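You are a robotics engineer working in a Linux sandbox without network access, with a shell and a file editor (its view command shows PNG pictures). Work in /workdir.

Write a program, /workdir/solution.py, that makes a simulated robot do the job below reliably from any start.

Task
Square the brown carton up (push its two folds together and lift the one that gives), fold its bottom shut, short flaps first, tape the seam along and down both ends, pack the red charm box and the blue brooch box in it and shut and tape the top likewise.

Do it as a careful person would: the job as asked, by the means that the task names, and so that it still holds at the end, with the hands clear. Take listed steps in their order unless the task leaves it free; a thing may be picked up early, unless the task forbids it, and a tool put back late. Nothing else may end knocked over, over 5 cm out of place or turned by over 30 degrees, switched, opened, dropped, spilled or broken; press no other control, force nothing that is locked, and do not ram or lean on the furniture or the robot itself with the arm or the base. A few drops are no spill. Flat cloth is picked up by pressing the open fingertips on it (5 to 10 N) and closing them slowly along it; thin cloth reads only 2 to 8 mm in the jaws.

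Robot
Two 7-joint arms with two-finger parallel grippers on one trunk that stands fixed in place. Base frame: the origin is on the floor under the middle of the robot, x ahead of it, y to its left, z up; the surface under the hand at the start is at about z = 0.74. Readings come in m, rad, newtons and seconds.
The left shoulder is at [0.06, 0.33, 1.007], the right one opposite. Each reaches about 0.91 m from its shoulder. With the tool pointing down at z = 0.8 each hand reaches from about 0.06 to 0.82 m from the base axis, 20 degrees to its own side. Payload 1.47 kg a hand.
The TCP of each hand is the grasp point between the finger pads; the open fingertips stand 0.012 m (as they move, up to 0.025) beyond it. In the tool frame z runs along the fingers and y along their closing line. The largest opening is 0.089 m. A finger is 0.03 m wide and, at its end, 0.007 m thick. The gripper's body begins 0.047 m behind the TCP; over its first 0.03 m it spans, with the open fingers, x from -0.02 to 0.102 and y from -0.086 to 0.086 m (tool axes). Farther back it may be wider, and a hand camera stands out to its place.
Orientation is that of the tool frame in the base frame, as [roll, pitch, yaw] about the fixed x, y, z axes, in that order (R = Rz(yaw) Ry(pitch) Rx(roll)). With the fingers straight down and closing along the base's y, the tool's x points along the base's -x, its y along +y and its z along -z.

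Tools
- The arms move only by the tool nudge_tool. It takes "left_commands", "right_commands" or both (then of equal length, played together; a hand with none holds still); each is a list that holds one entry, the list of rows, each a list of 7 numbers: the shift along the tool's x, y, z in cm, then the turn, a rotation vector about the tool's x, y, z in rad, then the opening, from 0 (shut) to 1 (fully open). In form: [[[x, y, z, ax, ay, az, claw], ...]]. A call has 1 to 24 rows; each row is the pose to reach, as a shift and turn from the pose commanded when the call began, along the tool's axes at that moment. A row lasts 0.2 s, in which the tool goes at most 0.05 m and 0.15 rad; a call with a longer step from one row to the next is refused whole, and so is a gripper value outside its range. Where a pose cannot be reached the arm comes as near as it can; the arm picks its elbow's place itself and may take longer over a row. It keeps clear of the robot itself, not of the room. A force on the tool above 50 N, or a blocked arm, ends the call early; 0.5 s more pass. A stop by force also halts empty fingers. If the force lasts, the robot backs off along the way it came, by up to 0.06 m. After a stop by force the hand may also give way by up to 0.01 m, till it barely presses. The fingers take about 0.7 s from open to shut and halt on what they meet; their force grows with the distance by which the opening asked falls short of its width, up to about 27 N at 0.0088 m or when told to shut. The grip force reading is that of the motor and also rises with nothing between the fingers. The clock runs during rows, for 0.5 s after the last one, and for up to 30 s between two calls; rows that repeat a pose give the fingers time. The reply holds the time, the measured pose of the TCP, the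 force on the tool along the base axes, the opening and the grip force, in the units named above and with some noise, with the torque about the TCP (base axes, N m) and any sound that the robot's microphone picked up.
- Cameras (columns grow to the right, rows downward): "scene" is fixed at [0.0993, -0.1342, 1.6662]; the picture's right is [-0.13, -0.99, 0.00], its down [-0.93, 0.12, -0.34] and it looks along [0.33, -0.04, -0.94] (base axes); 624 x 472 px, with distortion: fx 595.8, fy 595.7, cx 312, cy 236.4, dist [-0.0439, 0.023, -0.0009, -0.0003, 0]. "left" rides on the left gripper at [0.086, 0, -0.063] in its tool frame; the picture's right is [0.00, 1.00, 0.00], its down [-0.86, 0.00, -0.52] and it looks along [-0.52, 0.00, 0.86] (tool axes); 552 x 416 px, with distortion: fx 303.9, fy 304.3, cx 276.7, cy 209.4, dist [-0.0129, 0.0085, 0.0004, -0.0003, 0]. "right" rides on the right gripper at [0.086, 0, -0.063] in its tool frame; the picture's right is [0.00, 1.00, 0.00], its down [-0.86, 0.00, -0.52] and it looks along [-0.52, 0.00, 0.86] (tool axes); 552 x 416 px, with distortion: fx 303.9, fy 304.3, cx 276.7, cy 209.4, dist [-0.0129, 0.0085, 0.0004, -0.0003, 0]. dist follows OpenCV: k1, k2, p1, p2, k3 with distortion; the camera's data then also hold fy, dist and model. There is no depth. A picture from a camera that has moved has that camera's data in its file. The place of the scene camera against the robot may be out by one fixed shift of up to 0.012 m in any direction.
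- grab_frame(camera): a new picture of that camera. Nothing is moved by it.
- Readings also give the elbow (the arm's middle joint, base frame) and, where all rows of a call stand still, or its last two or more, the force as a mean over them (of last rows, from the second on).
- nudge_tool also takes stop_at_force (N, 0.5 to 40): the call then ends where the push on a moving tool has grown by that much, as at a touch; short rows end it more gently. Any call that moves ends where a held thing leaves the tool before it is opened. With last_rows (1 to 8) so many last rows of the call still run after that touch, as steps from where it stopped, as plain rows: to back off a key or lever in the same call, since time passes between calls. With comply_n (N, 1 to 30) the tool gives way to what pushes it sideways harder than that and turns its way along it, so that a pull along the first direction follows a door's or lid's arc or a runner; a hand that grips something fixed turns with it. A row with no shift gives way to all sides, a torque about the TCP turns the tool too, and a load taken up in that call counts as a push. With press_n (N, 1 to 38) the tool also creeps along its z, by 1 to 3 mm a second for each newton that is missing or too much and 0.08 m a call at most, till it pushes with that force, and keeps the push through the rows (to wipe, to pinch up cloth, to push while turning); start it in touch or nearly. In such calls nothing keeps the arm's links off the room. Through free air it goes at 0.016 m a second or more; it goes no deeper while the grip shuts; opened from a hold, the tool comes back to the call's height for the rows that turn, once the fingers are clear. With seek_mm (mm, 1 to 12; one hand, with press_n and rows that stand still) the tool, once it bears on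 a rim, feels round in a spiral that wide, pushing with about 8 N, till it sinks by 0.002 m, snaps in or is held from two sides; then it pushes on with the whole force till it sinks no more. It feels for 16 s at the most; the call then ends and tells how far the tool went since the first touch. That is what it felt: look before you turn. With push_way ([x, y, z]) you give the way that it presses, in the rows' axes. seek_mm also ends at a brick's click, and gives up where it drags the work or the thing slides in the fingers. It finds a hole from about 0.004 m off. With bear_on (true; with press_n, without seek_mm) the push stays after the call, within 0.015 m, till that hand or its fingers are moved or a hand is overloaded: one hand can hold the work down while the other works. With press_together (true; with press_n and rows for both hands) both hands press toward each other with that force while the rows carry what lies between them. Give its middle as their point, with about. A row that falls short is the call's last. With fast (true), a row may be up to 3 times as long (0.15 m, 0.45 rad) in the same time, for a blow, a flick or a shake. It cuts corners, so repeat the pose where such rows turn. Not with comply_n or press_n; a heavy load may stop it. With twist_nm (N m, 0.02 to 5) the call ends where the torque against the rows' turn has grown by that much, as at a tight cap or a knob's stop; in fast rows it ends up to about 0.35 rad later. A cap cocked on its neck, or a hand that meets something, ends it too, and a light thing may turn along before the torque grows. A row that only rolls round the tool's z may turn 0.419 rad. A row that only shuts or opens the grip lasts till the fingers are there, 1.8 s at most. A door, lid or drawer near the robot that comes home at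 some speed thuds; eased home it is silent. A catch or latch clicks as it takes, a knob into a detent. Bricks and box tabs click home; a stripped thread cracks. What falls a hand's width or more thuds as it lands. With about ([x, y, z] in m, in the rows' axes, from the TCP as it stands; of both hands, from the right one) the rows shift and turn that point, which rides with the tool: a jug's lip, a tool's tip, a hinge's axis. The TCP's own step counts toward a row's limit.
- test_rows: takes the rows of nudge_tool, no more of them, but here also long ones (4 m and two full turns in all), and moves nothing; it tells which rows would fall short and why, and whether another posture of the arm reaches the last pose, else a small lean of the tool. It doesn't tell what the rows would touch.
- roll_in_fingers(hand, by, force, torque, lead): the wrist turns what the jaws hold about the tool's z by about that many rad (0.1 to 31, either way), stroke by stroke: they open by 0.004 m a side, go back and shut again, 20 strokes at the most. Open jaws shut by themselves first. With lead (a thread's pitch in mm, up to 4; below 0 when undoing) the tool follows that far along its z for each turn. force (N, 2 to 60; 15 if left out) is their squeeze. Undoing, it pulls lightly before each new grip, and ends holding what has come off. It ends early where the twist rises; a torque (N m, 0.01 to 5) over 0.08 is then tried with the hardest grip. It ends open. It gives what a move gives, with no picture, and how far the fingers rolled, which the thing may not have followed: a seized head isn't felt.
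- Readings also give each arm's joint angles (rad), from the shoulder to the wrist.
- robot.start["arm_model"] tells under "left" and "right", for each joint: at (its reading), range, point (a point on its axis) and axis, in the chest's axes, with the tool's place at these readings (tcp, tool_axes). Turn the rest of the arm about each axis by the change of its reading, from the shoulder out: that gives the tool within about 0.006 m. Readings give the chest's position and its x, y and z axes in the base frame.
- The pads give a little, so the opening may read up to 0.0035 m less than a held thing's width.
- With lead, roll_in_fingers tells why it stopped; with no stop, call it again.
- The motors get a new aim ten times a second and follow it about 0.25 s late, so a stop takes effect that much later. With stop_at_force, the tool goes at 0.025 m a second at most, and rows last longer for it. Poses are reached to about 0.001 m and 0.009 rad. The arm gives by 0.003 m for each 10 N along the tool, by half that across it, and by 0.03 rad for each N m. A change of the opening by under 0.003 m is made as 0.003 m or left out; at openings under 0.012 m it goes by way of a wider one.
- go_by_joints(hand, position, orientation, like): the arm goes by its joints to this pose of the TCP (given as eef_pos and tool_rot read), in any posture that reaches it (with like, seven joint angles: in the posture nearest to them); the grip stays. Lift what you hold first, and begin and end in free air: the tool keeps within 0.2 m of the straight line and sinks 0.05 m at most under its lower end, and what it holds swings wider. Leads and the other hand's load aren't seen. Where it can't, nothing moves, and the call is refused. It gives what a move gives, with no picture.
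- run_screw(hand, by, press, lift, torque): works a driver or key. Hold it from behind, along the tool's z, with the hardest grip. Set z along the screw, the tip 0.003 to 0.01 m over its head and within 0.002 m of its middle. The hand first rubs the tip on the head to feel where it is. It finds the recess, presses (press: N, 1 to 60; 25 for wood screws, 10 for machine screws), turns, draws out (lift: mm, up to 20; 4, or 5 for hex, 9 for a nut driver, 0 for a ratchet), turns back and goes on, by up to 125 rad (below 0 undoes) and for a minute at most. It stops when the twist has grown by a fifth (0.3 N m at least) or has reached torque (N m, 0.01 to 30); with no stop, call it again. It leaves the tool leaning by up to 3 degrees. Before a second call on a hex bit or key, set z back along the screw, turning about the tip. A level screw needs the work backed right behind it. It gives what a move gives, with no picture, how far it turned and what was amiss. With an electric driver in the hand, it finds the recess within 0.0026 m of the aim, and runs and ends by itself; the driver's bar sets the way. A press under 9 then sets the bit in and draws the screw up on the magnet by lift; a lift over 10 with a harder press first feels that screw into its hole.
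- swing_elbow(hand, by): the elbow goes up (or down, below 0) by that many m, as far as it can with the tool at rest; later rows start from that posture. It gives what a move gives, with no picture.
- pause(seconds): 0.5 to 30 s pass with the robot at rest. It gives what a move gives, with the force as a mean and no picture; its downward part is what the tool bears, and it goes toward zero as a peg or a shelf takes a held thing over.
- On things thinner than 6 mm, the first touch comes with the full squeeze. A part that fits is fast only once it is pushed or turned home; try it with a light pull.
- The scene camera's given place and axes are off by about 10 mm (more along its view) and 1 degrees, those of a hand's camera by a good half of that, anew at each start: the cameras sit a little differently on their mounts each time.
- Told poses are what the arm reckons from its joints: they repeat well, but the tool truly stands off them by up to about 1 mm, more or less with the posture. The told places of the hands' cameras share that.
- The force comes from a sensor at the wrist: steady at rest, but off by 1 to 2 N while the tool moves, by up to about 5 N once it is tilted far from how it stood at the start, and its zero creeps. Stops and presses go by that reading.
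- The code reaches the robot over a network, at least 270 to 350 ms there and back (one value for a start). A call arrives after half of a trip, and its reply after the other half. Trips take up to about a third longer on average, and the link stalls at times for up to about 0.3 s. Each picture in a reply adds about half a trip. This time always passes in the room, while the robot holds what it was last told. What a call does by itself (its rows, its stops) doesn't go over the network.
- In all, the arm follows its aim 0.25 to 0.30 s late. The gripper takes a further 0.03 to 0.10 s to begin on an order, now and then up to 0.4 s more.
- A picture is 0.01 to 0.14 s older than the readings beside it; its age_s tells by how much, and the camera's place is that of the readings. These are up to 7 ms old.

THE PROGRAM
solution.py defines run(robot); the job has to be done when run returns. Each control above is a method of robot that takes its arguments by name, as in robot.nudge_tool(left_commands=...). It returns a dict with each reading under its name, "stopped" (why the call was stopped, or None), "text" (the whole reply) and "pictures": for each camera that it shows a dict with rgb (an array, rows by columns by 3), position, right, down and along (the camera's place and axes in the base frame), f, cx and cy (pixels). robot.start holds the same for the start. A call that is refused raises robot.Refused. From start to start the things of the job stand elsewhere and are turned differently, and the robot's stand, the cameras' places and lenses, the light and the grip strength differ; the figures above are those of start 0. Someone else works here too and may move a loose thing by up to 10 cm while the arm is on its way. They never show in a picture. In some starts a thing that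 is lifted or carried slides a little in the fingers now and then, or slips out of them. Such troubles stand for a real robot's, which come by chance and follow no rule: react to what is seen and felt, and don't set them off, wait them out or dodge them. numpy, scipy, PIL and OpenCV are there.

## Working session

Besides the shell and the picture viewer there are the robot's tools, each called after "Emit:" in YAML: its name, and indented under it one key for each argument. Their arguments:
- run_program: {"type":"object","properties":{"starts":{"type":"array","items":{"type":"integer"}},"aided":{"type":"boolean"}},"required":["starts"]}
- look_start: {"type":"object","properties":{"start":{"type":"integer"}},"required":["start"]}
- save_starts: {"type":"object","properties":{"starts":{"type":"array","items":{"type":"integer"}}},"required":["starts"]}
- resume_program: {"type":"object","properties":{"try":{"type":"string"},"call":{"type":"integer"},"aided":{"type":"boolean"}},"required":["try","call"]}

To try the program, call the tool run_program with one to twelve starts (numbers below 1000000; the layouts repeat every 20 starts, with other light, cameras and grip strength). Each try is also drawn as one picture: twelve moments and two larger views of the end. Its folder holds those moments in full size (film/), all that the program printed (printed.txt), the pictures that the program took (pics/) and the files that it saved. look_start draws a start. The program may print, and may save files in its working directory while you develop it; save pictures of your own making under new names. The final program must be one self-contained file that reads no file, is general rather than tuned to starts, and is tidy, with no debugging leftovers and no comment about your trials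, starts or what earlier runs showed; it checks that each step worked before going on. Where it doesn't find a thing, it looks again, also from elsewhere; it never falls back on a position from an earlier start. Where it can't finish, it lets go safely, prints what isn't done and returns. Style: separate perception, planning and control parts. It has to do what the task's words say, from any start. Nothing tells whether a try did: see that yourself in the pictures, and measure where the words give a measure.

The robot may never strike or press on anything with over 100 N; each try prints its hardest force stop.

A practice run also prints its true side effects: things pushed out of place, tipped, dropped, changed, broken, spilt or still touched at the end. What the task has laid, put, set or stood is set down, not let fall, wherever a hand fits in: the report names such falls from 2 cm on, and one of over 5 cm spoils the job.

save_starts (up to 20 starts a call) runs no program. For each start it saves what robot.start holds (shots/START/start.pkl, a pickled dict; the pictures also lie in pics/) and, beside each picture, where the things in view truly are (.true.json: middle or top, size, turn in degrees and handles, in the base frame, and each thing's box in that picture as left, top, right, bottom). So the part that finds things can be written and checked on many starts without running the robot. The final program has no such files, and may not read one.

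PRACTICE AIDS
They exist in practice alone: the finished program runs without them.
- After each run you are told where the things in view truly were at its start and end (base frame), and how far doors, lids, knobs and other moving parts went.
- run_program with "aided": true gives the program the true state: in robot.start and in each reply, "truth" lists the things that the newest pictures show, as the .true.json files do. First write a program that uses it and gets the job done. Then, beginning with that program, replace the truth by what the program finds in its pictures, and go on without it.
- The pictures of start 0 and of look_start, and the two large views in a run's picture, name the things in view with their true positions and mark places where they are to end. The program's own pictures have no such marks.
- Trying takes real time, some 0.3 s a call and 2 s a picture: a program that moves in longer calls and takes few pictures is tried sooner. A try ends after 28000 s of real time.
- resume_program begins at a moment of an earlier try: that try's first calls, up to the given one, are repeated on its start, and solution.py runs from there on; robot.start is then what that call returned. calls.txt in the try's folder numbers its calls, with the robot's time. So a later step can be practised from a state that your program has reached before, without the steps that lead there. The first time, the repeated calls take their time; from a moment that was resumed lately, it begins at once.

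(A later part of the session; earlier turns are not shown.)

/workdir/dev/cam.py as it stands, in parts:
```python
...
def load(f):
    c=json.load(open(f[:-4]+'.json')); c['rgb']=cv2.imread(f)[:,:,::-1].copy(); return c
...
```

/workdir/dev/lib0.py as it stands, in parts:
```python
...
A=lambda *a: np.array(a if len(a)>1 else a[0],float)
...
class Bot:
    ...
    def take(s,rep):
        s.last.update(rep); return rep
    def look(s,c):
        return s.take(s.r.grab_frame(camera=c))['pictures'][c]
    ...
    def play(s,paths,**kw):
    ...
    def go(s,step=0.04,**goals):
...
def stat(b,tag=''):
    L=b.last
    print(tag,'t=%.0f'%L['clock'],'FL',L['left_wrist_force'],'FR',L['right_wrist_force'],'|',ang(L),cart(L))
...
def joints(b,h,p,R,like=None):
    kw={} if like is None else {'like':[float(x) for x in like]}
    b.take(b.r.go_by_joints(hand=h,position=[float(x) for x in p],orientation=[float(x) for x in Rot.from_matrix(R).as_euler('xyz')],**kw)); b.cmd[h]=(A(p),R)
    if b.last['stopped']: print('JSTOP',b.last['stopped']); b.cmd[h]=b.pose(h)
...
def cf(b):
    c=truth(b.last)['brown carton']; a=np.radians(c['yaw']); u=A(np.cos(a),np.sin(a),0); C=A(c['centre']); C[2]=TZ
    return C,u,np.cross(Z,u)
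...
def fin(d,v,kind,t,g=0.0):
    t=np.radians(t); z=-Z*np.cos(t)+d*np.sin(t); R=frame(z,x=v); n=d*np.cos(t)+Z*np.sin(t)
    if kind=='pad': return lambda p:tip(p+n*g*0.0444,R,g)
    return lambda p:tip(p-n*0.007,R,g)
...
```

```bash
cd /workdir && ls && ls dev runs view && cat dev/lib0.py
```

```text
dev
pics
runs
shots
solution.py
start0
view
dev:
cam.py
e1.py
e10.py
e2.py
e3.py
e4.py
e5.py
e6.py
e7.py
e8.py
e9.py
kin.py
lib0.py
sheet.py

runs:
002_start0
003_start0
004_start6
005_start6
006_start6
007_start6
008_start6
009_start6
010_start6
011_start6

view:
a.png
all.png
b.png
import numpy as np, cv2, json, pickle, time
from scipy.spatial.transform import Rotation as Rot, Slerp
np.set_printoptions(precision=4, suppress=True, linewidth=160)
A=lambda *a: np.array(a if len(a)>1 else a[0],float)
def unit(v):
    v=np.asarray(v,float); return v/np.linalg.norm(v)
def frame(z,x=None,y=None):
    z=unit(z)
    if x is not None:
        x=np.asarray(x,float); x=unit(x-z*(x@z)); y=np.cross(z,x)
    else:
        y=np.asarray(y,float); y=unit(y-z*(y@z)); x=np.cross(y,z)
    return np.column_stack([x,y,z])
def rot(axis,deg): return Rot.from_rotvec(unit(axis)*np.radians(deg)).as_matrix()
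DOWN=frame([0,0,-1],x=[-1,0,0])
class Bot:
    def __init__(s,robot):
        s.r=robot; s.last=dict(robot.start); s.cmd={}; s.grip={}
        for h in('left','right'):
            s.cmd[h]=s.pose(h); s.grip[h]=min(1,s.last[h+'_opening']/0.0888)
    def pose(s,h):
        return A(s.last[h+'_eef_pos']),Rot.from_euler('xyz',s.last[h+'_tool_rot']).as_matrix()
    def take(s,rep):
        s.last.update(rep); return rep
    def look(s,c):
        return s.take(s.r.grab_frame(camera=c))['pictures'][c]
    def rows(s,h,path):
        p0,R0=s.cmd[h]
        return [[*(R0.T@(p-p0)*100),*Rot.from_matrix(R0.T@R).as_rotvec(),g] for p,R,g in path]
    def play(s,paths,**kw):
        n=max(len(p) for p in paths.values())
        paths={h:list(p)+[p[-1]]*(n-len(p)) for h,p in paths.items()}
        for i in range(0,n,24):
            args={h+'_commands':[[[float(v) for v in r] for r in s.rows(h,p[i:i+24])]] for h,p in paths.items()}
            rep=s.take(s.r.nudge_tool(**args,**kw))
            if rep['stopped'] and 'held thing' in rep['stopped']:
                print('STOP held')
                for h in paths: s.cmd[h]=s.pose(h)
                return s.go(step=0.01,**{h:p[-1] for h,p in paths.items()})
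            for h,p in paths.items():
                q=p[i:i+24][-1]; s.cmd[h]=(q[0],q[1]); s.grip[h]=q[2]
                if rep['stopped']: s.cmd[h]=s.pose(h)
            if rep['stopped']:
                print('STOP',rep['stopped'][:110]) if 'as much as was asked' not in rep['stopped'] else 0; break
        return rep
    def go(s,step=0.04,**goals):
        kw={k:goals.pop(k) for k in list(goals) if k not in('left','right')}
        G={}
        n=1
        for h,g in goals.items():
            p0,R0=s.cmd[h]; g=list(g)+[None]*(3-len(g))
            p=p0 if g[0] is None else A(g[0]); R=R0 if g[1] is None else g[1]; c=s.grip[h] if g[2] is None else g[2]
            w=Rot.from_matrix(R0.T@R).as_rotvec()
            n=max(n,int(np.ceil(np.linalg.norm(p-p0)/step)),int(np.ceil(np.linalg.norm(w)/0.14)))
            G[h]=(p0,R0,p,w,c)
        return s.play({h:[(p0+(p-p0)*t,R0@Rot.from_rotvec(w*t).as_matrix(),c) for t in np.arange(1,n+1)/n] for h,(p0,R0,p,w,c) in G.items()},**kw)
    def err(s,h):
        p,R=s.pose(h); pc,Rc=s.cmd[h]
        return (p-pc)*1000, np.degrees(np.linalg.norm(Rot.from_matrix(Rc.T@R).as_rotvec()))
    def aim(s,h,eye,at,up):
        "tool pose with the hand camera at eye, looking at at; up = picture's up"
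        z=unit(A(at)-A(eye)); d=-A(up); d=unit(d-z*(d@z)); r=np.cross(d,z)
        C=np.column_stack([r,d,z]); Ct=np.column_stack([[0,1,0],[-0.8566,0,-0.516],[-0.516,0,0.8566]])
        R=C@Ct.T; R=Rot.from_matrix(R).as_matrix()
        return A(eye)-R@A(0.086,0,-0.063),R
def truth(rep):
    t=rep.get('truth')
    if t is None: return {}
    if isinstance(t,dict) and 'things' in t: t=t['things']
    return {x['name']:x for x in t}
Z=A(0,0,1); TZ=0.74
def tiplen(g):
    # fingertip beyond TCP for opening fraction g
    y=0.026+0.0445*g
    return 0.0591+np.sqrt(0.055**2-(y-0.035)**2)+0.0607-0.1498
def ang(rep):
    T=truth(rep)
    return ' '.join('%s=%.0f'%(''.join(w[0] for w in n.split()[2:]),t['now']) for n,t in sorted(T.items()) if 'now' in t and 'carton' in n and abs(t['now'])>1 and 'back wall' not in n)
def cart(rep):
    t=truth(rep).get('brown carton'); return t and (t['centre'],t['yaw'],t.get('tilt'))
def stat(b,tag=''):
    L=b.last
    print(tag,'t=%.0f'%L['clock'],'FL',L['left_wrist_force'],'FR',L['right_wrist_force'],'|',ang(L),cart(L))
def jn(b): print('  qL',b.last['left_joint angles'],'qR',b.last['right_joint angles'],'err',b.err('left')[0].round(0),round(b.err('left')[1],1),b.err('right')[0].round(0),round(b.err('right')[1],1))
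def tip(pt,R,g=0.0): return (A(pt)-R[:,2]*tiplen(g),R,g)
def joints(b,h,p,R,like=None):
    kw={} if like is None else {'like':[float(x) for x in like]}
    b.take(b.r.go_by_joints(hand=h,position=[float(x) for x in p],orientation=[float(x) for x in Rot.from_matrix(R).as_euler('xyz')],**kw)); b.cmd[h]=(A(p),R)
    if b.last['stopped']: print('JSTOP',b.last['stopped']); b.cmd[h]=b.pose(h)
TILT=np.radians(35)
GT=A(-0.205,0.033,0.0); GR=frame([np.sin(TILT),0,-np.cos(TILT)],x=[1,0,0])
def gun2tool(p,R): return A(p)+R@GT,R@GR
def tool2gun(p,R):
    Rg=R@GR.T; return p-Rg@GT,Rg
def wr(b,h,tag=''):
    L=b.last; print(tag,'t=%.0f'%L['clock'],'F',L[h+'_wrist_force'],'M',L[h+'_moment'],'op',L[h+'_opening'],L[h+'_gripper_force'],{k:v for k,v in L.items() if 'sound' in k or 'heard' in k} or '')

def cf(b):
    c=truth(b.last)['brown carton']; a=np.radians(c['yaw']); u=A(np.cos(a),np.sin(a),0); C=A(c['centre']); C[2]=TZ
    return C,u,np.cross(Z,u)
def theta(b):
    T=truth(b.last)
    for n in('left','right'):
        if 'brown carton %s wall'%n in T: return T['brown carton %s wall'%n]['now']
    return 180-T['brown carton back wall']['now']

def fin(d,v,kind,t,g=0.0):
    t=np.radians(t); z=-Z*np.cos(t)+d*np.sin(t); R=frame(z,x=v); n=d*np.cos(t)+Z*np.sin(t)
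    if kind=='pad': return lambda p:tip(p+n*g*0.0444,R,g)
    return lambda p:tip(p-n*0.007,R,g)
def square(b,top,first=True,log=True):
    C,u,v=cf(b); G=0.5
    def LP(th,press=0.0,up=0):
        q=np.radians(th); t=np.interp(th,[45,95],[0,55]); h=np.interp(th,[45,90],[0.0015,0.035])
        du=(h-0.0035)/np.tan(q)-0.0035/np.sin(q) if th>45 else 0
        return fin(u,v,'flat',t)(C+u*(-0.105+max(du,-0.03)*np.interp(th,[45,60],[0,1])+press)+Z*(h+up))
    def P1(th):
        q=np.radians(th); K=C+u*(0.105+0.15*np.cos(q)+0.0035*np.sin(q))+Z*(0.0035+0.15*np.sin(q)-0.0035*np.cos(q))
        t=np.interp(th,[10,60],[20,40]); d=np.interp(th,[2,10,45],[-0.004,0,0.015]); a=np.radians(max(th,90-t))
        return K-d*(u*np.cos(a)+Z*np.sin(a)),t
    def RP(th,press=0.0,off=0):
        p,t=P1(th); return fin(-u,v,'pad',t,G)(p-u*press+off)
    th0=theta(b)
    if first:
        l=LP(2,-0.008,0.15); r=RP(2,-0.008,Z*0.15)
        joints(b,'left',*l[:2],[0,0,0,2,0,1,0]); joints(b,'right',*r[:2],[0,0,0,2,0,1,0])
        b.go(left=LP(2,-0.008,0.04),right=RP(2,-0.008,Z*0.04)); b.go(left=LP(2,-0.008),right=RP(2,-0.008))
        for th,pr in((2,0.004),(8,0.012),(12,0.018),(20,0.018),(30,0.012),(45,0.006),(60,0.004)):
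            b.go(step=0.005,left=LP(th,pr),right=RP(th,pr)); stat(b,th) if log else 0
            if th==30 and theta(b)<10: raise RuntimeError('not open')
        th0=60
    else:
        b.go(left=LP(th0,-0.015),right=RP(th0,-0.015)); b.go(left=LP(th0),right=RP(th0))
    for th in (75,90,100,112):
        if th>th0: b.go(step=0.01,left=LP(th,0.002),right=RP(th,0.002)); stat(b,th) if log else 0
    if log: b.look('scene'); jn(b)
    b.go(left=LP(112,-0.12,0.04)); stat(b,'leftoff')
    dz=Z*(P1(top)[0][2]-P1(112)[0][2])
    b.go(step=0.01,right=RP(112,0.002,dz)); stat(b,'top %d'%top)
    b.go(step=0.01,right=RP(112,-0.02,Z*0.02)); b.go(right=RP(112,-0.12,Z*0.04)); b.look('scene'); stat(b,'rel')
```

```bash
cd /workdir && cat dev/e10.py && cat dev/cam.py && cat dev/kin.py && cat dev/sheet.py
```

```text
def run(robot):
    b=Bot(robot)
    square(b,130)
    for top in(140,150,160):
        if theta(b)>86 or theta(b)<40: break
        square(b,top,False,False)
import numpy as np, cv2, json
def load(f):
    c=json.load(open(f[:-4]+'.json')); c['rgb']=cv2.imread(f)[:,:,::-1].copy(); return c
def KD(c):
    return np.array([[c['f'],0,c['cx']],[0,c.get('fy',c['f']),c['cy']],[0,0,1.]]),np.array(c.get('dist',[0]*5),float)
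def RC(c):
    R=np.array([c['right'],c['down'],c['along']],float); U,_,V=np.linalg.svd(R); return U@V,np.array(c['position'],float)
def proj(c,P):
    P=np.asarray(P,float); R,t=RC(c); K,D=KD(c); q=(P.reshape(-1,3)-t)@R.T
    x=q[:,0]/q[:,2]; y=q[:,1]/q[:,2]; r=np.minimum(x*x+y*y,3); k=1+D[0]*r+D[1]*r*r
    xd=x*k+2*D[2]*x*y+D[3]*(r+2*x*x); yd=y*k+D[2]*(r+2*y*y)+2*D[3]*x*y
    o=np.stack([K[0,0]*xd+K[0,2],K[1,1]*yd+K[1,2]],1); o[q[:,2]<=0]=-1e4
    return o.reshape(P.shape[:-1]+(2,))
def ray(c,px):
    R,t=RC(c); K,D=KD(c); n=cv2.undistortPoints(np.array(px,float).reshape(-1,1,2),K,D).reshape(-1,2)
    d=np.c_[n,np.ones(len(n))]@R; return t,d/np.linalg.norm(d,axis=1)[:,None]
def onz(c,px,z):
    t,d=ray(c,px); return t+d*((z-t[2])/d[:,2])[:,None]
def tri(obs):
    M=np.zeros((3,3)); b=np.zeros(3)
    for c,px in obs:
        t,d=ray(c,[px]); N=np.eye(3)-np.outer(d[0],d[0]); M+=N; b+=N@t
    P=np.linalg.solve(M,b); return P,[float(np.linalg.norm(proj(c,P)-px).round(1)) for c,px in obs]
def ortho(c,O,X,Y,xr,yr,res=0.0005,grid=0.01):
    xs=np.arange(xr[0],xr[1],res); ys=np.arange(yr[1],yr[0],-res)
    P=np.asarray(O)+xs[None,:,None]*np.asarray(X)+ys[:,None,None]*np.asarray(Y)
    m=proj(c,P).astype(np.float32); im=cv2.remap(c['rgb'][:,:,::-1].copy(),m[...,0],m[...,1],cv2.INTER_CUBIC)
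    if grid:
        o=im.copy()
        for k in range(int(np.ceil(xr[0]/grid)),int(xr[1]/grid)+1):
            i=int(round((k*grid-xr[0])/res)); cv2.line(o,(i,0),(i,9999),(0,255,0) if k%5==0 else (255,255,0),1)
            if k%2==0: cv2.putText(im,str(round(k*grid*1000)),(i+2,12),0,0.4,(0,255,255),1)
        for k in range(int(np.ceil(yr[0]/grid)),int(yr[1]/grid)+1):
            i=int(round((yr[1]-k*grid)/res)); cv2.line(o,(0,i),(9999,i),(0,255,0) if k%5==0 else (255,255,0),1)
            if k%2==0: cv2.putText(im,str(round(k*grid*1000)),(2,i-2),0,0.4,(0,255,255),1)
        im=cv2.addWeighted(im,0.75,o,0.25,0)
    return im
import numpy as np,pickle
from scipy.spatial.transform import Rotation as Rot
M=pickle.load(open('/workdir/shots/0/start.pkl','rb'))['arm_model']
def rv(a,t):
    K=np.array([[0,-a[2],a[1]],[a[2],0,-a[0]],[-a[1],a[0],0]]); return np.eye(3)+np.sin(t)*K+(1-np.cos(t))*K@K
class Arm:
    def __init__(s,h):
        m=M[h]; o=np.array([0,0,1.007]); s.h=h
        s.at=np.array(m['at']); s.P=np.array(m['point'])+o; s.W=np.array(m['axis']); s.W/=np.linalg.norm(s.W,axis=1)[:,None]
        s.tcp=np.array(m['tcp'])+o; s.R=Rot.from_matrix(np.array(m['tool_axes']).T).as_matrix(); s.lim=np.array(m['range'])
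    def fk(s,q):
        R=np.eye(3); t=np.zeros(3); P=[];W=[]
        for i in range(7):
            P.append(R@s.P[i]+t); W.append(R@s.W[i]); r=rv(s.W[i],q[i]-s.at[i]); t=t+R@(s.P[i]-r@s.P[i]); R=R@r
        return R@s.tcp+t,R@s.R,np.array(P),np.array(W)
    def ik(s,p,R,q,it=60,ref=None):
        q=np.array(q,float)
        for k in range(it):
            t,Rc,P,W=s.fk(q); e=np.r_[p-t,0.3*Rot.from_matrix(R@Rc.T).as_rotvec()]
            J=np.vstack([np.cross(W,t-P).T,0.3*W.T]); Ji=J.T@np.linalg.inv(J@J.T+1e-4*np.eye(6)); d=Ji@e
            if ref is not None and k<it-12: d=d+(np.eye(7)-Ji@J)@(0.3*(ref-q))
            elif np.abs(e).max()<2e-4: break
            q=np.clip(q+d*min(1,0.4/(np.abs(d).max()+1e-9)),s.lim[:,0]+0.03,s.lim[:,1]-0.03)
        return q,np.linalg.norm(e)
ARM={h:Arm(h) for h in('left','right')}
if __name__=='__main__':
    np.set_printoptions(precision=3,suppress=True)
    for h in ARM:
        print(h,*ARM[h].fk(np.zeros(7)),sep='\n')
import cv2,sys,numpy as np
def sheet(files,out,cols,scale=1.0,labels=None):
    ims=[]
    for i,f in enumerate(files):
        im=cv2.imread(f) if isinstance(f,str) else f
        im=cv2.resize(im,None,fx=scale,fy=scale,interpolation=cv2.INTER_AREA if scale<1 else cv2.INTER_CUBIC)
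        cv2.putText(im,str(labels[i]) if labels else str(i),(5,20),cv2.FONT_HERSHEY_SIMPLEX,0.6,(0,255,255),2)
        ims.append(im)
    h=max(i.shape[0] for i in ims);w=max(i.shape[1] for i in ims)
    rows=(len(ims)+cols-1)//cols
    S=np.zeros((h*rows,w*cols,3),np.uint8)
    for i,im in enumerate(ims):
        r,c=divmod(i,cols);S[r*h:r*h+im.shape[0],c*w:c*w+im.shape[1]]=im
    cv2.imwrite(out,S)
if __name__=='__main__':
    import os
    sheet(sys.argv[4:],sys.argv[1],int(sys.argv[2]),float(sys.argv[3]),[os.path.basename(f)[:-4] for f in sys.argv[4:]])
```

View /workdir/start0/pics/000_scene.png

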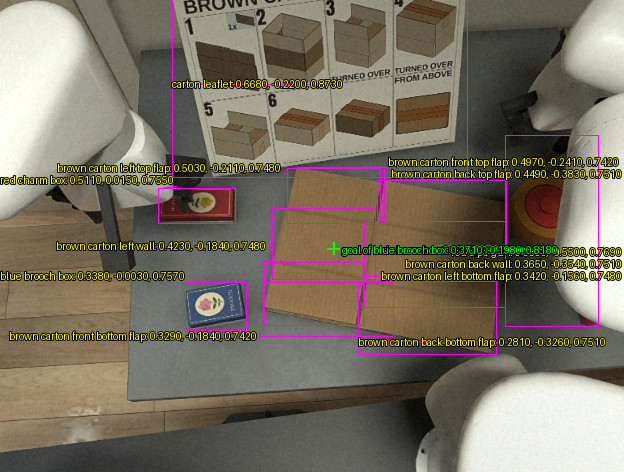

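```bash
cd /workdir && ls runs/011_start6 runs/011_start6/* && cat runs/011_start6/printed.txt | cut -c1-220 && cat shots/6/pics/000_scene.true.json | python3 -c "
import json,sys
d=json.load(sys.stdin)
for t in (d['things'] if isinstance(d,dict) else d): print(t)
"
```

```text
runs/011_start6/calls.txt
runs/011_start6/film.png
runs/011_start6/printed.txt
runs/011_start6/solution.py

runs/011_start6:
calls.txt
film
film.png
pics
printed.txt
solution.py

runs/011_start6/film:
00_0s.png
01_14s.png
02_28s.png
03_34s.png
04_41s.png
05_53s.png
06_59s.png
07_65s.png
08_78s.png
09_83s.png
10_95s.png
11_97s.png

runs/011_start6/pics:
000_left.json
000_left.png
000_right.json
000_right.png
000_scene.json
000_scene.png
022_scene.json
022_scene.png
028_scene.json
028_scene.png
043_scene.json
043_scene.png
057_scene.json
057_scene.png
071_scene.json
071_scene.png
2 t=12 FL [0.6, 3.5, 0.6] FR [-0.4, -4.2, 0.3] | lw=2 ([0.494, -0.019, 0.742], -98.0, 0)
8 t=14 FL [0.3, 14.0, 4.9] FR [-2.1, -15.3, 0.5] | lw=7 ([0.495, -0.018, 0.742], -98.0, 0)
12 t=17 FL [1.4, 22.9, 6.5] FR [-4.7, -26.4, 3.5] | lw=10 ([0.496, -0.017, 0.742], -98.0, 0)
20 t=19 FL [2.0, 24.5, 6.7] FR [-4.0, -25.7, 4.7] | lw=18 ([0.497, -0.017, 0.742], -98.0, 0)
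30 t=22 FL [1.8, 18.5, 6.9] FR [-4.4, -21.9, 7.6] | lw=27 ([0.497, -0.017, 0.742], -98.0, 0)
45 t=24 FL [1.7, 15.0, 7.0] FR [-6.5, -23.4, 15.6] | lw=40 ([0.498, -0.016, 0.742], -98.0, 0)
60 t=26 FL [0.9, 2.3, 1.7] FR [-0.1, -4.0, 0.5] | lw=66 ([0.494, -0.022, 0.742], -98.0, 0)
75 t=28 FL [0.1, 3.4, 0.5] FR [-0.1, -5.0, 1.1] | lw=68 ([0.495, -0.018, 0.75], -98.0, 4)
90 t=30 FL [0.1, 2.7, -0.2] FR [-0.1, -4.9, 1.4] | lw=85 ([0.495, -0.017, 0.749], -98.0, 4)
100 t=31 FL [0.3, 2.6, -2.0] FR [0.0, -4.4, 0.8] | lw=98 ([0.495, -0.019, 0.75], -98.0, 4)
STOP held
112 t=34 FL [1.3, 7.8, -2.5] FR [-0.8, -9.3, 1.0] | lw=108 ([0.497, -0.014, 0.749], -98.0, 3)
  qL [-0.546, 0.656, 0.674, 2.114, 0.85, 0.796, -0.794] qR [0.4, 0.038, -0.037, 2.328, 1.052, 0.698, -0.305] err [ 1.  5. -1.] 0.6 [ 1. -4.  0.] 0.6
leftoff t=36 FL [0.0, -0.1, -0.4] FR [0.1, -2.3, 0.0] | lw=75 rw=75 ([0.508, 0.064, 0.743], -99.0, 0)
top 130 t=37 FL [0.3, -0.2, -0.6] FR [0.2, -2.1, 0.1] | lw=58 rw=58 ([0.514, 0.098, 0.742], -99.0, 0)
rel t=41 FL [0.1, -0.1, -0.4] FR [0.1, -1.7, 0.4] | lw=52 rw=52 ([0.514, 0.098, 0.742], -99.0, 0)
leftoff t=53 FL [0.7, 0.5, 0.0] FR [0.2, -2.5, 0.7] | lw=105 rw=105 ([0.516, 0.115, 0.742], -99.0, 0)
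top 140 t=55 FL [0.1, 0.1, -0.3] FR [-2.6, 5.0, 26.1] | lw=110 rw=110 ([0.516, 0.117, 0.742], -99.0, 0)
STOP held
rel t=60 FL [0.3, 0.4, 0.2] FR [0.5, -1.8, 0.1] | lw=57 rw=57 ([0.518, 0.133, 0.742], -99.0, 0)
leftoff t=72 FL [0.6, 0.6, -0.2] FR [0.5, -2.5, 0.9] | lw=107 rw=107 ([0.52, 0.146, 0.742], -99.0, 0)
STOP stopped in row 6 (right hand): the force on the tool passed its limit at 76 N (the readings are from after the
top 150 t=74 FL [0.5, 0.3, -0.1] FR [0.6, -3.9, 4.9] | lw=135 rw=135 ([0.514, 0.105, 0.742], -99.0, 0)
rel t=78 FL [0.1, 0.2, -0.3] FR [0.9, -1.7, -0.2] | lw=78 rw=78 ([0.519, 0.139, 0.742], -99.0, 0)
leftoff t=89 FL [0.4, 0.1, -0.1] FR [0.4, -1.9, 0.5] | lw=110 rw=110 ([0.52, 0.148, 0.742], -99.0, 0)
top 160 t=92 FL [0.4, 0.1, -0.3] FR [-7.6, -11.5, 38.9] | ltf=1 lw=135 rw=135 ([0.519, 0.117, 0.742], -98.0, 0)
STOP held
rel t=97 FL [0.4, -0.1, 0.0] FR [0.5, -1.8, 0.1] | ltf=1 lw=87 rw=87 ([0.517, 0.132, 0.742], -99.0, 0)
{'name': 'brown carton', 'centre': [0.494, -0.018, 0.742], 'size': [0.21, 0.101, 0.004], 'yaw': -98.0, 'tilt': 0, 'foot_top_z': [0.74, 0.743]}
{'name': 'red charm box', 'centre': [0.604, 0.224, 0.755], 'size': [0.052, 0.12, 0.03], 'yaw': 6.0, 'tilt': 0, 'foot_top_z': [0.74, 0.77], 'box': [205, 189, 242, 220]}
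{'name': 'brown carton inside', 'top': [0.45, -0.012, 0.818], 'size': [0.198, 0.138], 'yaw': -98.0}
{'name': 'blue brooch box', 'centre': [0.35, 0.183, 0.757], 'size': [0.055, 0.085, 0.034], 'yaw': -128.0, 'tilt': 0, 'foot_top_z': [0.74, 0.774], 'box': [200, 311, 256, 371]}
{'name': 'brown carton back wall', 'centre': [0.474, -0.167, 0.751], 'moves': 'turns', 'axis': [-0.99, 0.13, 0.0], 'pivot': [0.46, -0.271, 0.749], 'now': 178.0, 'shut_open': [90.0, 0.0], 'box': [362, 235, 471, 296]}
{'name': 'brown carton back bottom flap', 'centre': [0.386, -0.155, 0.751], 'handles': [[0.352, -0.185, 0.751]], 'moves': 'turns', 'axis': [-0.13, -0.99, 0.0], 'pivot': [0.424, -0.16, 0.751], 'now': 0.0, 'shut_open': [90.0, 0.0], 'box': [362, 288, 480, 340]}
{'name': 'brown carton back top flap', 'centre': [0.562, -0.178, 0.751], 'handles': [[0.592, -0.182, 0.751]], 'moves': 'turns', 'axis': [0.13, 0.99, 0.0], 'pivot': [0.524, -0.173, 0.751], 'now': 0.0, 'shut_open': [90.0, 0.0], 'box': [368, 199, 423, 239]}
{'name': 'brown carton front bottom flap', 'centre': [0.406, -0.006, 0.742], 'handles': [[0.381, 0.031, 0.742]], 'moves': 'turns', 'axis': [0.13, 0.99, 0.0], 'pivot': [0.444, -0.011, 0.742], 'now': 0.0, 'shut_open': [90.0, 0.0], 'box': [278, 289, 393, 334]}
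{'name': 'brown carton left wall', 'centre': [0.498, 0.012, 0.748], 'moves': 'turns', 'axis': [-0.99, 0.13, 0.0], 'pivot': [0.488, -0.063, 0.749], 'now': 2.0, 'shut_open': [90.0, 0.0], 'box': [280, 231, 366, 286]}
{'name': 'brown carton left bottom flap', 'centre': [0.414, 0.023, 0.748], 'handles': [[0.381, 0.003, 0.749]], 'moves': 'turns', 'axis': [-0.13, -0.99, 0.03], 'pivot': [0.452, 0.018, 0.748], 'now': 0.0, 'shut_open': [90.0, 0.0], 'box': [278, 279, 362, 327]}
{'name': 'brown carton front top flap', 'centre': [0.582, -0.03, 0.742], 'handles': [[0.611, -0.034, 0.742]], 'moves': 'turns', 'axis': [-0.13, -0.99, 0.0], 'pivot': [0.544, -0.025, 0.742], 'now': 0.0, 'shut_open': [90.0, 0.0], 'box': [292, 194, 370, 236]}
{'name': 'red tape gun', 'centre': [0.499, -0.37, 0.769], 'size': [0.307, 0.125, 0.058], 'yaw': 9.0, 'tilt': 0, 'foot_top_z': [0.74, 0.798], 'handles': [[0.409, -0.402, 0.769]], 'box': [491, 235, 580, 328]}
{'name': 'brown carton left top flap', 'centre': [0.582, 0.0, 0.748], 'handles': [[0.612, -0.003, 0.748]], 'moves': 'turns', 'axis': [0.13, 0.99, -0.03], 'pivot': [0.544, 0.006, 0.748], 'now': 0.0, 'shut_open': [90.0, 0.0], 'box': [287, 195, 367, 237]}
{'name': 'carton leaflet', 'centre': [0.784, -0.069, 0.873], 'size': [0.42, 0.193, 0.265], 'yaw': -86.0, 'tilt': 0, 'foot_top_z': [0.74, 1.005], 'box': [235, -4, 491, 177]}
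```

```bash
cd /workdir && head -30 runs/011_start6/calls.txt | cut -c1-150
cat > dev/e11.py <<'EOF'
def run(robot):
    b=Bot(robot)
    C,u,v=cf(b); G=0.5
    C=A(0.497,-0.017,TZ)
    def LP(th,press=0.0,up=0):
        q=np.radians(th); t=np.interp(th,[45,95],[0,55]); h=np.interp(th,[45,90],[0.0015,0.035])
        du=(h-0.0035)/np.tan(q)-0.0035/np.sin(q) if th>45 else 0
        return fin(u,v,'flat',t)(C+u*(-0.105+max(du,-0.03)*np.interp(th,[45,60],[0,1])+press)+Z*(h+up))
    def P1(th):
        q=np.radians(th); K=C+u*(0.105+0.15*np.cos(q)+0.0035*np.sin(q))+Z*(0.0035+0.15*np.sin(q)-0.0035*np.cos(q))
        t=np.interp(th,[10,60],[20,40]); d=np.interp(th,[2,10,45],[-0.004,0,0.015]); a=np.radians(max(th,90-t))
        return K-d*(u*np.cos(a)+Z*np.sin(a)),t
    def RP(th,press=0.0,off=0):
        p,t=P1(th); return fin(-u,v,'pad',t,G)(p-u*press+off)
    stat(b,'0')
    for s in (2,4,8,16,30,30):
        b.take(robot.pause(seconds=s)); stat(b,'hold%d'%s)
    for th in (100,90,80,70,60,50):
        b.go(step=0.01,left=LP(max(th,60),0.002),right=RP(th,0.0)); stat(b,th)
    b.go(right=RP(50,-0.05,Z*0.03)); stat(b,'rel')
    for s in (2,8,30):
        b.take(robot.pause(seconds=s)); stat(b,'wait%d'%s)
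EOF
cat dev/lib0.py dev/e11.py > solution.py
```

```text
1 4.2 s go_by_joints
2 8.0 s go_by_joints
3 9.5 s nudge_tool
4 10.7 s nudge_tool
5 12.2 s nudge_tool
6 14.4 s nudge_tool
7 16.7 s nudge_tool
8 19.2 s nudge_tool
9 21.6 s nudge_tool
10 23.8 s nudge_tool
11 26.1 s nudge_tool
12 27.8 s nudge_tool
13 29.5 s nudge_tool
14 31.0 s nudge_tool
15 32.7 s nudge_tool
16 33.8 s nudge_tool
17 34.1 s grab_frame
18 36.0 s nudge_tool
19 37.4 s nudge_tool
20 39.4 s nudge_tool
21 40.8 s nudge_tool
22 41.2 s grab_frame
23 43.6 s nudge_tool
24 44.7 s nudge_tool
25 46.9 s nudge_tool
26 48.6 s nudge_tool
27 50.1 s nudge_tool
28 51.6 s nudge_tool
29 53.3 s nudge_tool
30 54.9 s nudge_tool
```

Emit:
resume_program:
  try: "011_start6"
  call: 17
  aided: true

```text
start 6: the program ran to its end; ended at 182 s after 16 calls; force stops 0; side effects: none; picture: runs/012_start6/film.png
truly, at the start (base frame, m): brown carton middle [0.494, -0.018, 0.742], turned -98.0 degrees; red charm box middle [0.604, 0.224, 0.755], turned 6.0 degrees; brown carton inside top [0.45, -0.012, 0.818], turned -98.0 degrees; blue brooch box middle [0.35, 0.183, 0.757], turned -128.0 degrees; brown carton back wall middle [0.474, -0.167, 0.751], turned to 178.0 degrees (shut 90.0, open 0.0); brown carton back bottom flap middle [0.386, -0.155, 0.751], turned to 0.0 degrees (shut 90.0, open 0.0); brown carton back top flap middle [0.562, -0.178, 0.751], turned to 0.0 degrees (shut 90.0, open 0.0); brown carton front bottom flap middle [0.406, -0.006, 0.742], turned to 0.0 degrees (shut 90.0, open 0.0); brown carton left wall middle [0.498, 0.012, 0.748], turned to 2.0 degrees (shut 90.0, open 0.0); brown carton left bottom flap middle [0.414, 0.023, 0.748], turned to 0.0 degrees (shut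 90.0, open 0.0); brown carton front top flap middle [0.582, -0.03, 0.742], turned to 0.0 degrees (shut 90.0, open 0.0); red tape gun middle [0.499, -0.37, 0.769], turned 9.0 degrees; brown carton left top flap middle [0.582, 0.0, 0.748], turned to 0.0 degrees (shut 90.0, open 0.0); carton leaflet middle [0.784, -0.069, 0.873], turned -86.0 degrees
truly, at the end (base frame, m): brown carton middle [0.496, -0.024, 0.742], turned -98.0 degrees; red charm box middle [0.604, 0.224, 0.755], turned 6.0 degrees; brown carton inside top [0.452, -0.018, 0.818], turned -98.0 degrees; blue brooch box middle [0.35, 0.183, 0.757], turned -128.0 degrees; brown carton left wall middle [0.504, 0.039, 0.806], turned to 55.1 degrees (shut 90.0, open 0.0); brown carton left bottom flap middle [0.42, 0.051, 0.806], turned to -0.0 degrees (shut 90.0, open 0.0); brown carton left top flap middle [0.589, 0.028, 0.806], turned to -0.0 degrees (shut 90.0, open 0.0); brown carton right wall middle [0.476, -0.172, 0.804], turned to 55.1 degrees (shut 90.0, open 0.0); brown carton back wall middle [0.485, -0.109, 0.869], turned to 124.9 degrees (shut 90.0, open 0.0); brown carton front bottom flap middle [0.408, -0.012, 0.742], turned to 0.1 degrees (shut 90.0, open 0.0); brown carton front top flap middle [0.584, -0.036, 0.742], turned to 0.0 degrees (shut 90.0, open 0.0); brown carton right bottom flap middle [0.392, -0.161, 0.804], turned to 0.0 degrees (shut 90.0, open 0.0); brown carton right top flap middle [0.56, -0.183, 0.804], turned to 0.0 degrees (shut 90.0, open 0.0); brown carton back bottom flap middle [0.397, -0.097, 0.869], turned to 0.0 degrees (shut 90.0, open 0.0); brown carton back top flap middle [0.573, -0.12, 0.869], turned to 0.0 degrees (shut 90.0, open 0.0); red tape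 gun middle [0.499, -0.37, 0.769], turned 9.0 degrees
truly, parts that move: brown carton back wall turns from 90 (shut) to 0 (open) degrees: 178 at the start, 72.2 to 178 on the way, 124.9 at the end; brown carton back bottom flap turns from 90 (shut) to 0 (open) degrees: 0 at the start, 0 to 0 on the way, 0 at the end; brown carton back top flap turns from 90 (shut) to 0 (open) degrees: 0 at the start, 0 to 0 on the way, 0 at the end; brown carton front bottom flap turns from 90 (shut) to 0 (open) degrees: 0 at the start, 0 to 0.1 on the way, 0.1 at the end; brown carton left wall turns from 90 (shut) to 0 (open) degrees: 2 at the start, 2 to 107.8 on the way, 55.1 at the end; brown carton left bottom flap turns from 90 (shut) to 0 (open) degrees: 0 at the start, 0 to 0 on the way, -0 at the end; brown carton front top flap turns from 90 (shut) to 0 (open) degrees: 0 at the start, 0 to 0 on the way, 0 at the end; brown carton left top flap turns from 90 (shut) to 0 (open) degrees: 0 at the start, 0 to 0 on the way, -0 at the end
0 t=34 FL [1.1, 7.9, -2.1] FR [-0.8, -9.3, 1.1] | lw=108 rw=108 ([0.497, -0.014, 0.749], -98.0, 3)
hold2 t=37 FL [1.3, 7.6, -2.0] FR [-0.8, -9.2, 1.0] | lw=108 rw=108 ([0.497, -0.014, 0.749], -98.0, 3)
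hold4 t=42 FL [1.1, 7.8, -2.0] FR [-0.8, -9.4, 1.0] | lw=108 rw=108 ([0.497, -0.014, 0.749], -98.0, 3)
hold8 t=51 FL [1.3, 7.7, -2.2] FR [-0.7, -9.3, 0.9] | lw=108 rw=108 ([0.497, -0.014, 0.749], -98.0, 3)
hold16 t=68 FL [1.3, 7.9, -1.8] FR [-0.7, -9.1, 1.0] | lw=108 rw=108 ([0.497, -0.014, 0.749], -98.0, 3)
hold30 t=98 FL [1.6, 7.9, -2.0] FR [-0.6, -9.3, 0.8] | lw=108 rw=108 ([0.497, -0.014, 0.749], -98.0, 3)
hold30 t=129 FL [1.6, 8.0, -1.8] FR [-0.7, -9.4, 0.9] | lw=108 rw=108 ([0.497, -0.014, 0.749], -98.0, 3)
100 t=131 FL [0.3, 1.9, -1.0] FR [0.1, -3.0, 0.6] | lw=104 rw=104 ([0.495, -0.029, 0.751], -98.0, 4)
90 t=132 FL [0.6, 0.4, -0.6] FR [0.3, -2.4, 0.4] | lw=93 rw=93 ([0.495, -0.028, 0.748], -98.0, 4)
80 t=134 FL [0.0, 0.7, 0.6] FR [0.2, -2.4, -0.1] | lw=81 rw=81 ([0.496, -0.025, 0.747], -98.0, 3)
70 t=135 FL [0.1, 0.4, -0.2] FR [0.4, -1.9, 0.1] | lw=75 rw=75 ([0.495, -0.026, 0.742], -98.0, 0)
60 t=137 FL [0.3, 0.0, -0.2] FR [0.5, -1.7, 0.2] | lw=65 rw=65 ([0.495, -0.026, 0.742], -98.0, 0)
50 t=138 FL [0.1, 0.2, -0.4] FR [0.2, -2.2, 1.4] | lw=55 rw=55 ([0.496, -0.024, 0.742], -98.0, 0)
rel t=140 FL [0.3, -0.1, -0.2] FR [0.2, -1.5, 0.3] | lw=55 rw=55 ([0.496, -0.024, 0.742], -98.0, 0)
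wait2 t=142 FL [0.0, -0.3, 0.1] FR [0.5, -1.7, 0.2] | lw=55 rw=55 ([0.496, -0.024, 0.742], -98.0, 0)
wait8 t=151 FL [0.4, -0.2, 0.0] FR [0.6, -1.6, 0.2] | lw=55 rw=55 ([0.496, -0.024, 0.742], -98.0, 0)
wait30 t=182 FL [0.3, -0.2, -0.3] FR [0.6, -1.5, 0.2] | lw=55 rw=55 ([0.496, -0.024, 0.742], -98.0, 0)
```

```bash
cd /workdir
cat >> dev/lib0.py <<'EOF'

def square2(b,log=True):
    C,u,v=cf(b); G=0.5; W=G*0.0888
    def LP(th,press=0.0,up=0):
        t=np.interp(th,[45,90],[0,32]); h=np.interp(th,[45,90],[0.0015,0.003]); du=np.interp(th,[30,90],[0,-0.0035])
        return fin(u,v,'flat',t)(C+u*(-0.105+du+press)+Z*(h+up))
    def K(th):
        q=np.radians(th); return C+u*(0.105+0.15*np.cos(q))+Z*(0.0035+0.15*np.sin(q))
    def P1(th):
        q=np.radians(th); n=u*np.sin(q)-Z*np.cos(q); e=-(u*np.cos(q)+Z*np.sin(q))
        if th>=85:
            t=(180-th)/2; s=np.radians(t); Ko=K(th)+0.0035*(Z+u*np.tan(q/2-np.pi/4+np.pi/4)**-1*1.0) 
            Ko=K(th)+0.0035*(Z+u*(1+np.cos(q))/np.sin(q))
            return Ko+e*W*np.sin(s)/np.sin(q),t
        t=np.interp(th,[10,60,85],[20,40,47]); d=np.interp(th,[2,10,45,75],[-0.004,0,0.015,0.024]); a=np.radians(max(th,90-t))
        return K(th)+0.0035*n-d*(u*np.cos(a)+Z*np.sin(a)),t
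    def RP(th,press=0.0,off=0,rad=0):
        p,t=P1(th); q=np.radians(th); return fin(-u,v,'pad',t,G)(p-u*press+off-rad*(u*np.cos(q)+Z*np.sin(q)))
    l=LP(2,-0.008,0.15); r=RP(2,-0.008,Z*0.15)
    joints(b,'left',*l[:2],[0,0,0,2,0,1,0]); joints(b,'right',*r[:2],[0,0,0,2,0,1,0])
    b.go(left=LP(2,-0.008,0.04),right=RP(2,-0.008,Z*0.04)); b.go(left=LP(2,-0.008),right=RP(2,-0.008))
    for th,pr in((2,0.004),(8,0.012),(12,0.016),(20,0.012),(30,0.006),(45,0.002),(60,0.001),(75,0.001),(90,0.0)):
        b.go(step=0.005 if th<25 else 0.01,left=LP(th,pr),right=RP(th,pr)); stat(b,th) if log else 0
    b.go(step=0.005,right=RP(90,rad=0.003)); stat(b,'cap')
    b.go(left=LP(90,-0.03,0.03)); b.go(left=LP(90,-0.12,0.15)); stat(b,'leftoff')
    for a,c in((90,105),(105,120),(120,130),(130,136),(136,120),(120,105),(105,88)):
        b.play({'right':[RP(t,rad=0.003) for t in np.linspace(a,c,6)[1:]]}); stat(b,c)
    b.go(step=0.005,right=RP(88,-0.008,Z*0.008)); b.go(right=RP(88,-0.06,Z*0.06)); b.look('scene'); stat(b,'rel')
EOF
cat > dev/e12.py <<'EOF'
def run(robot):
    b=Bot(robot)
    square2(b)
EOF
cat dev/lib0.py dev/e12.py > solution.py
```

```text
(no output)
```

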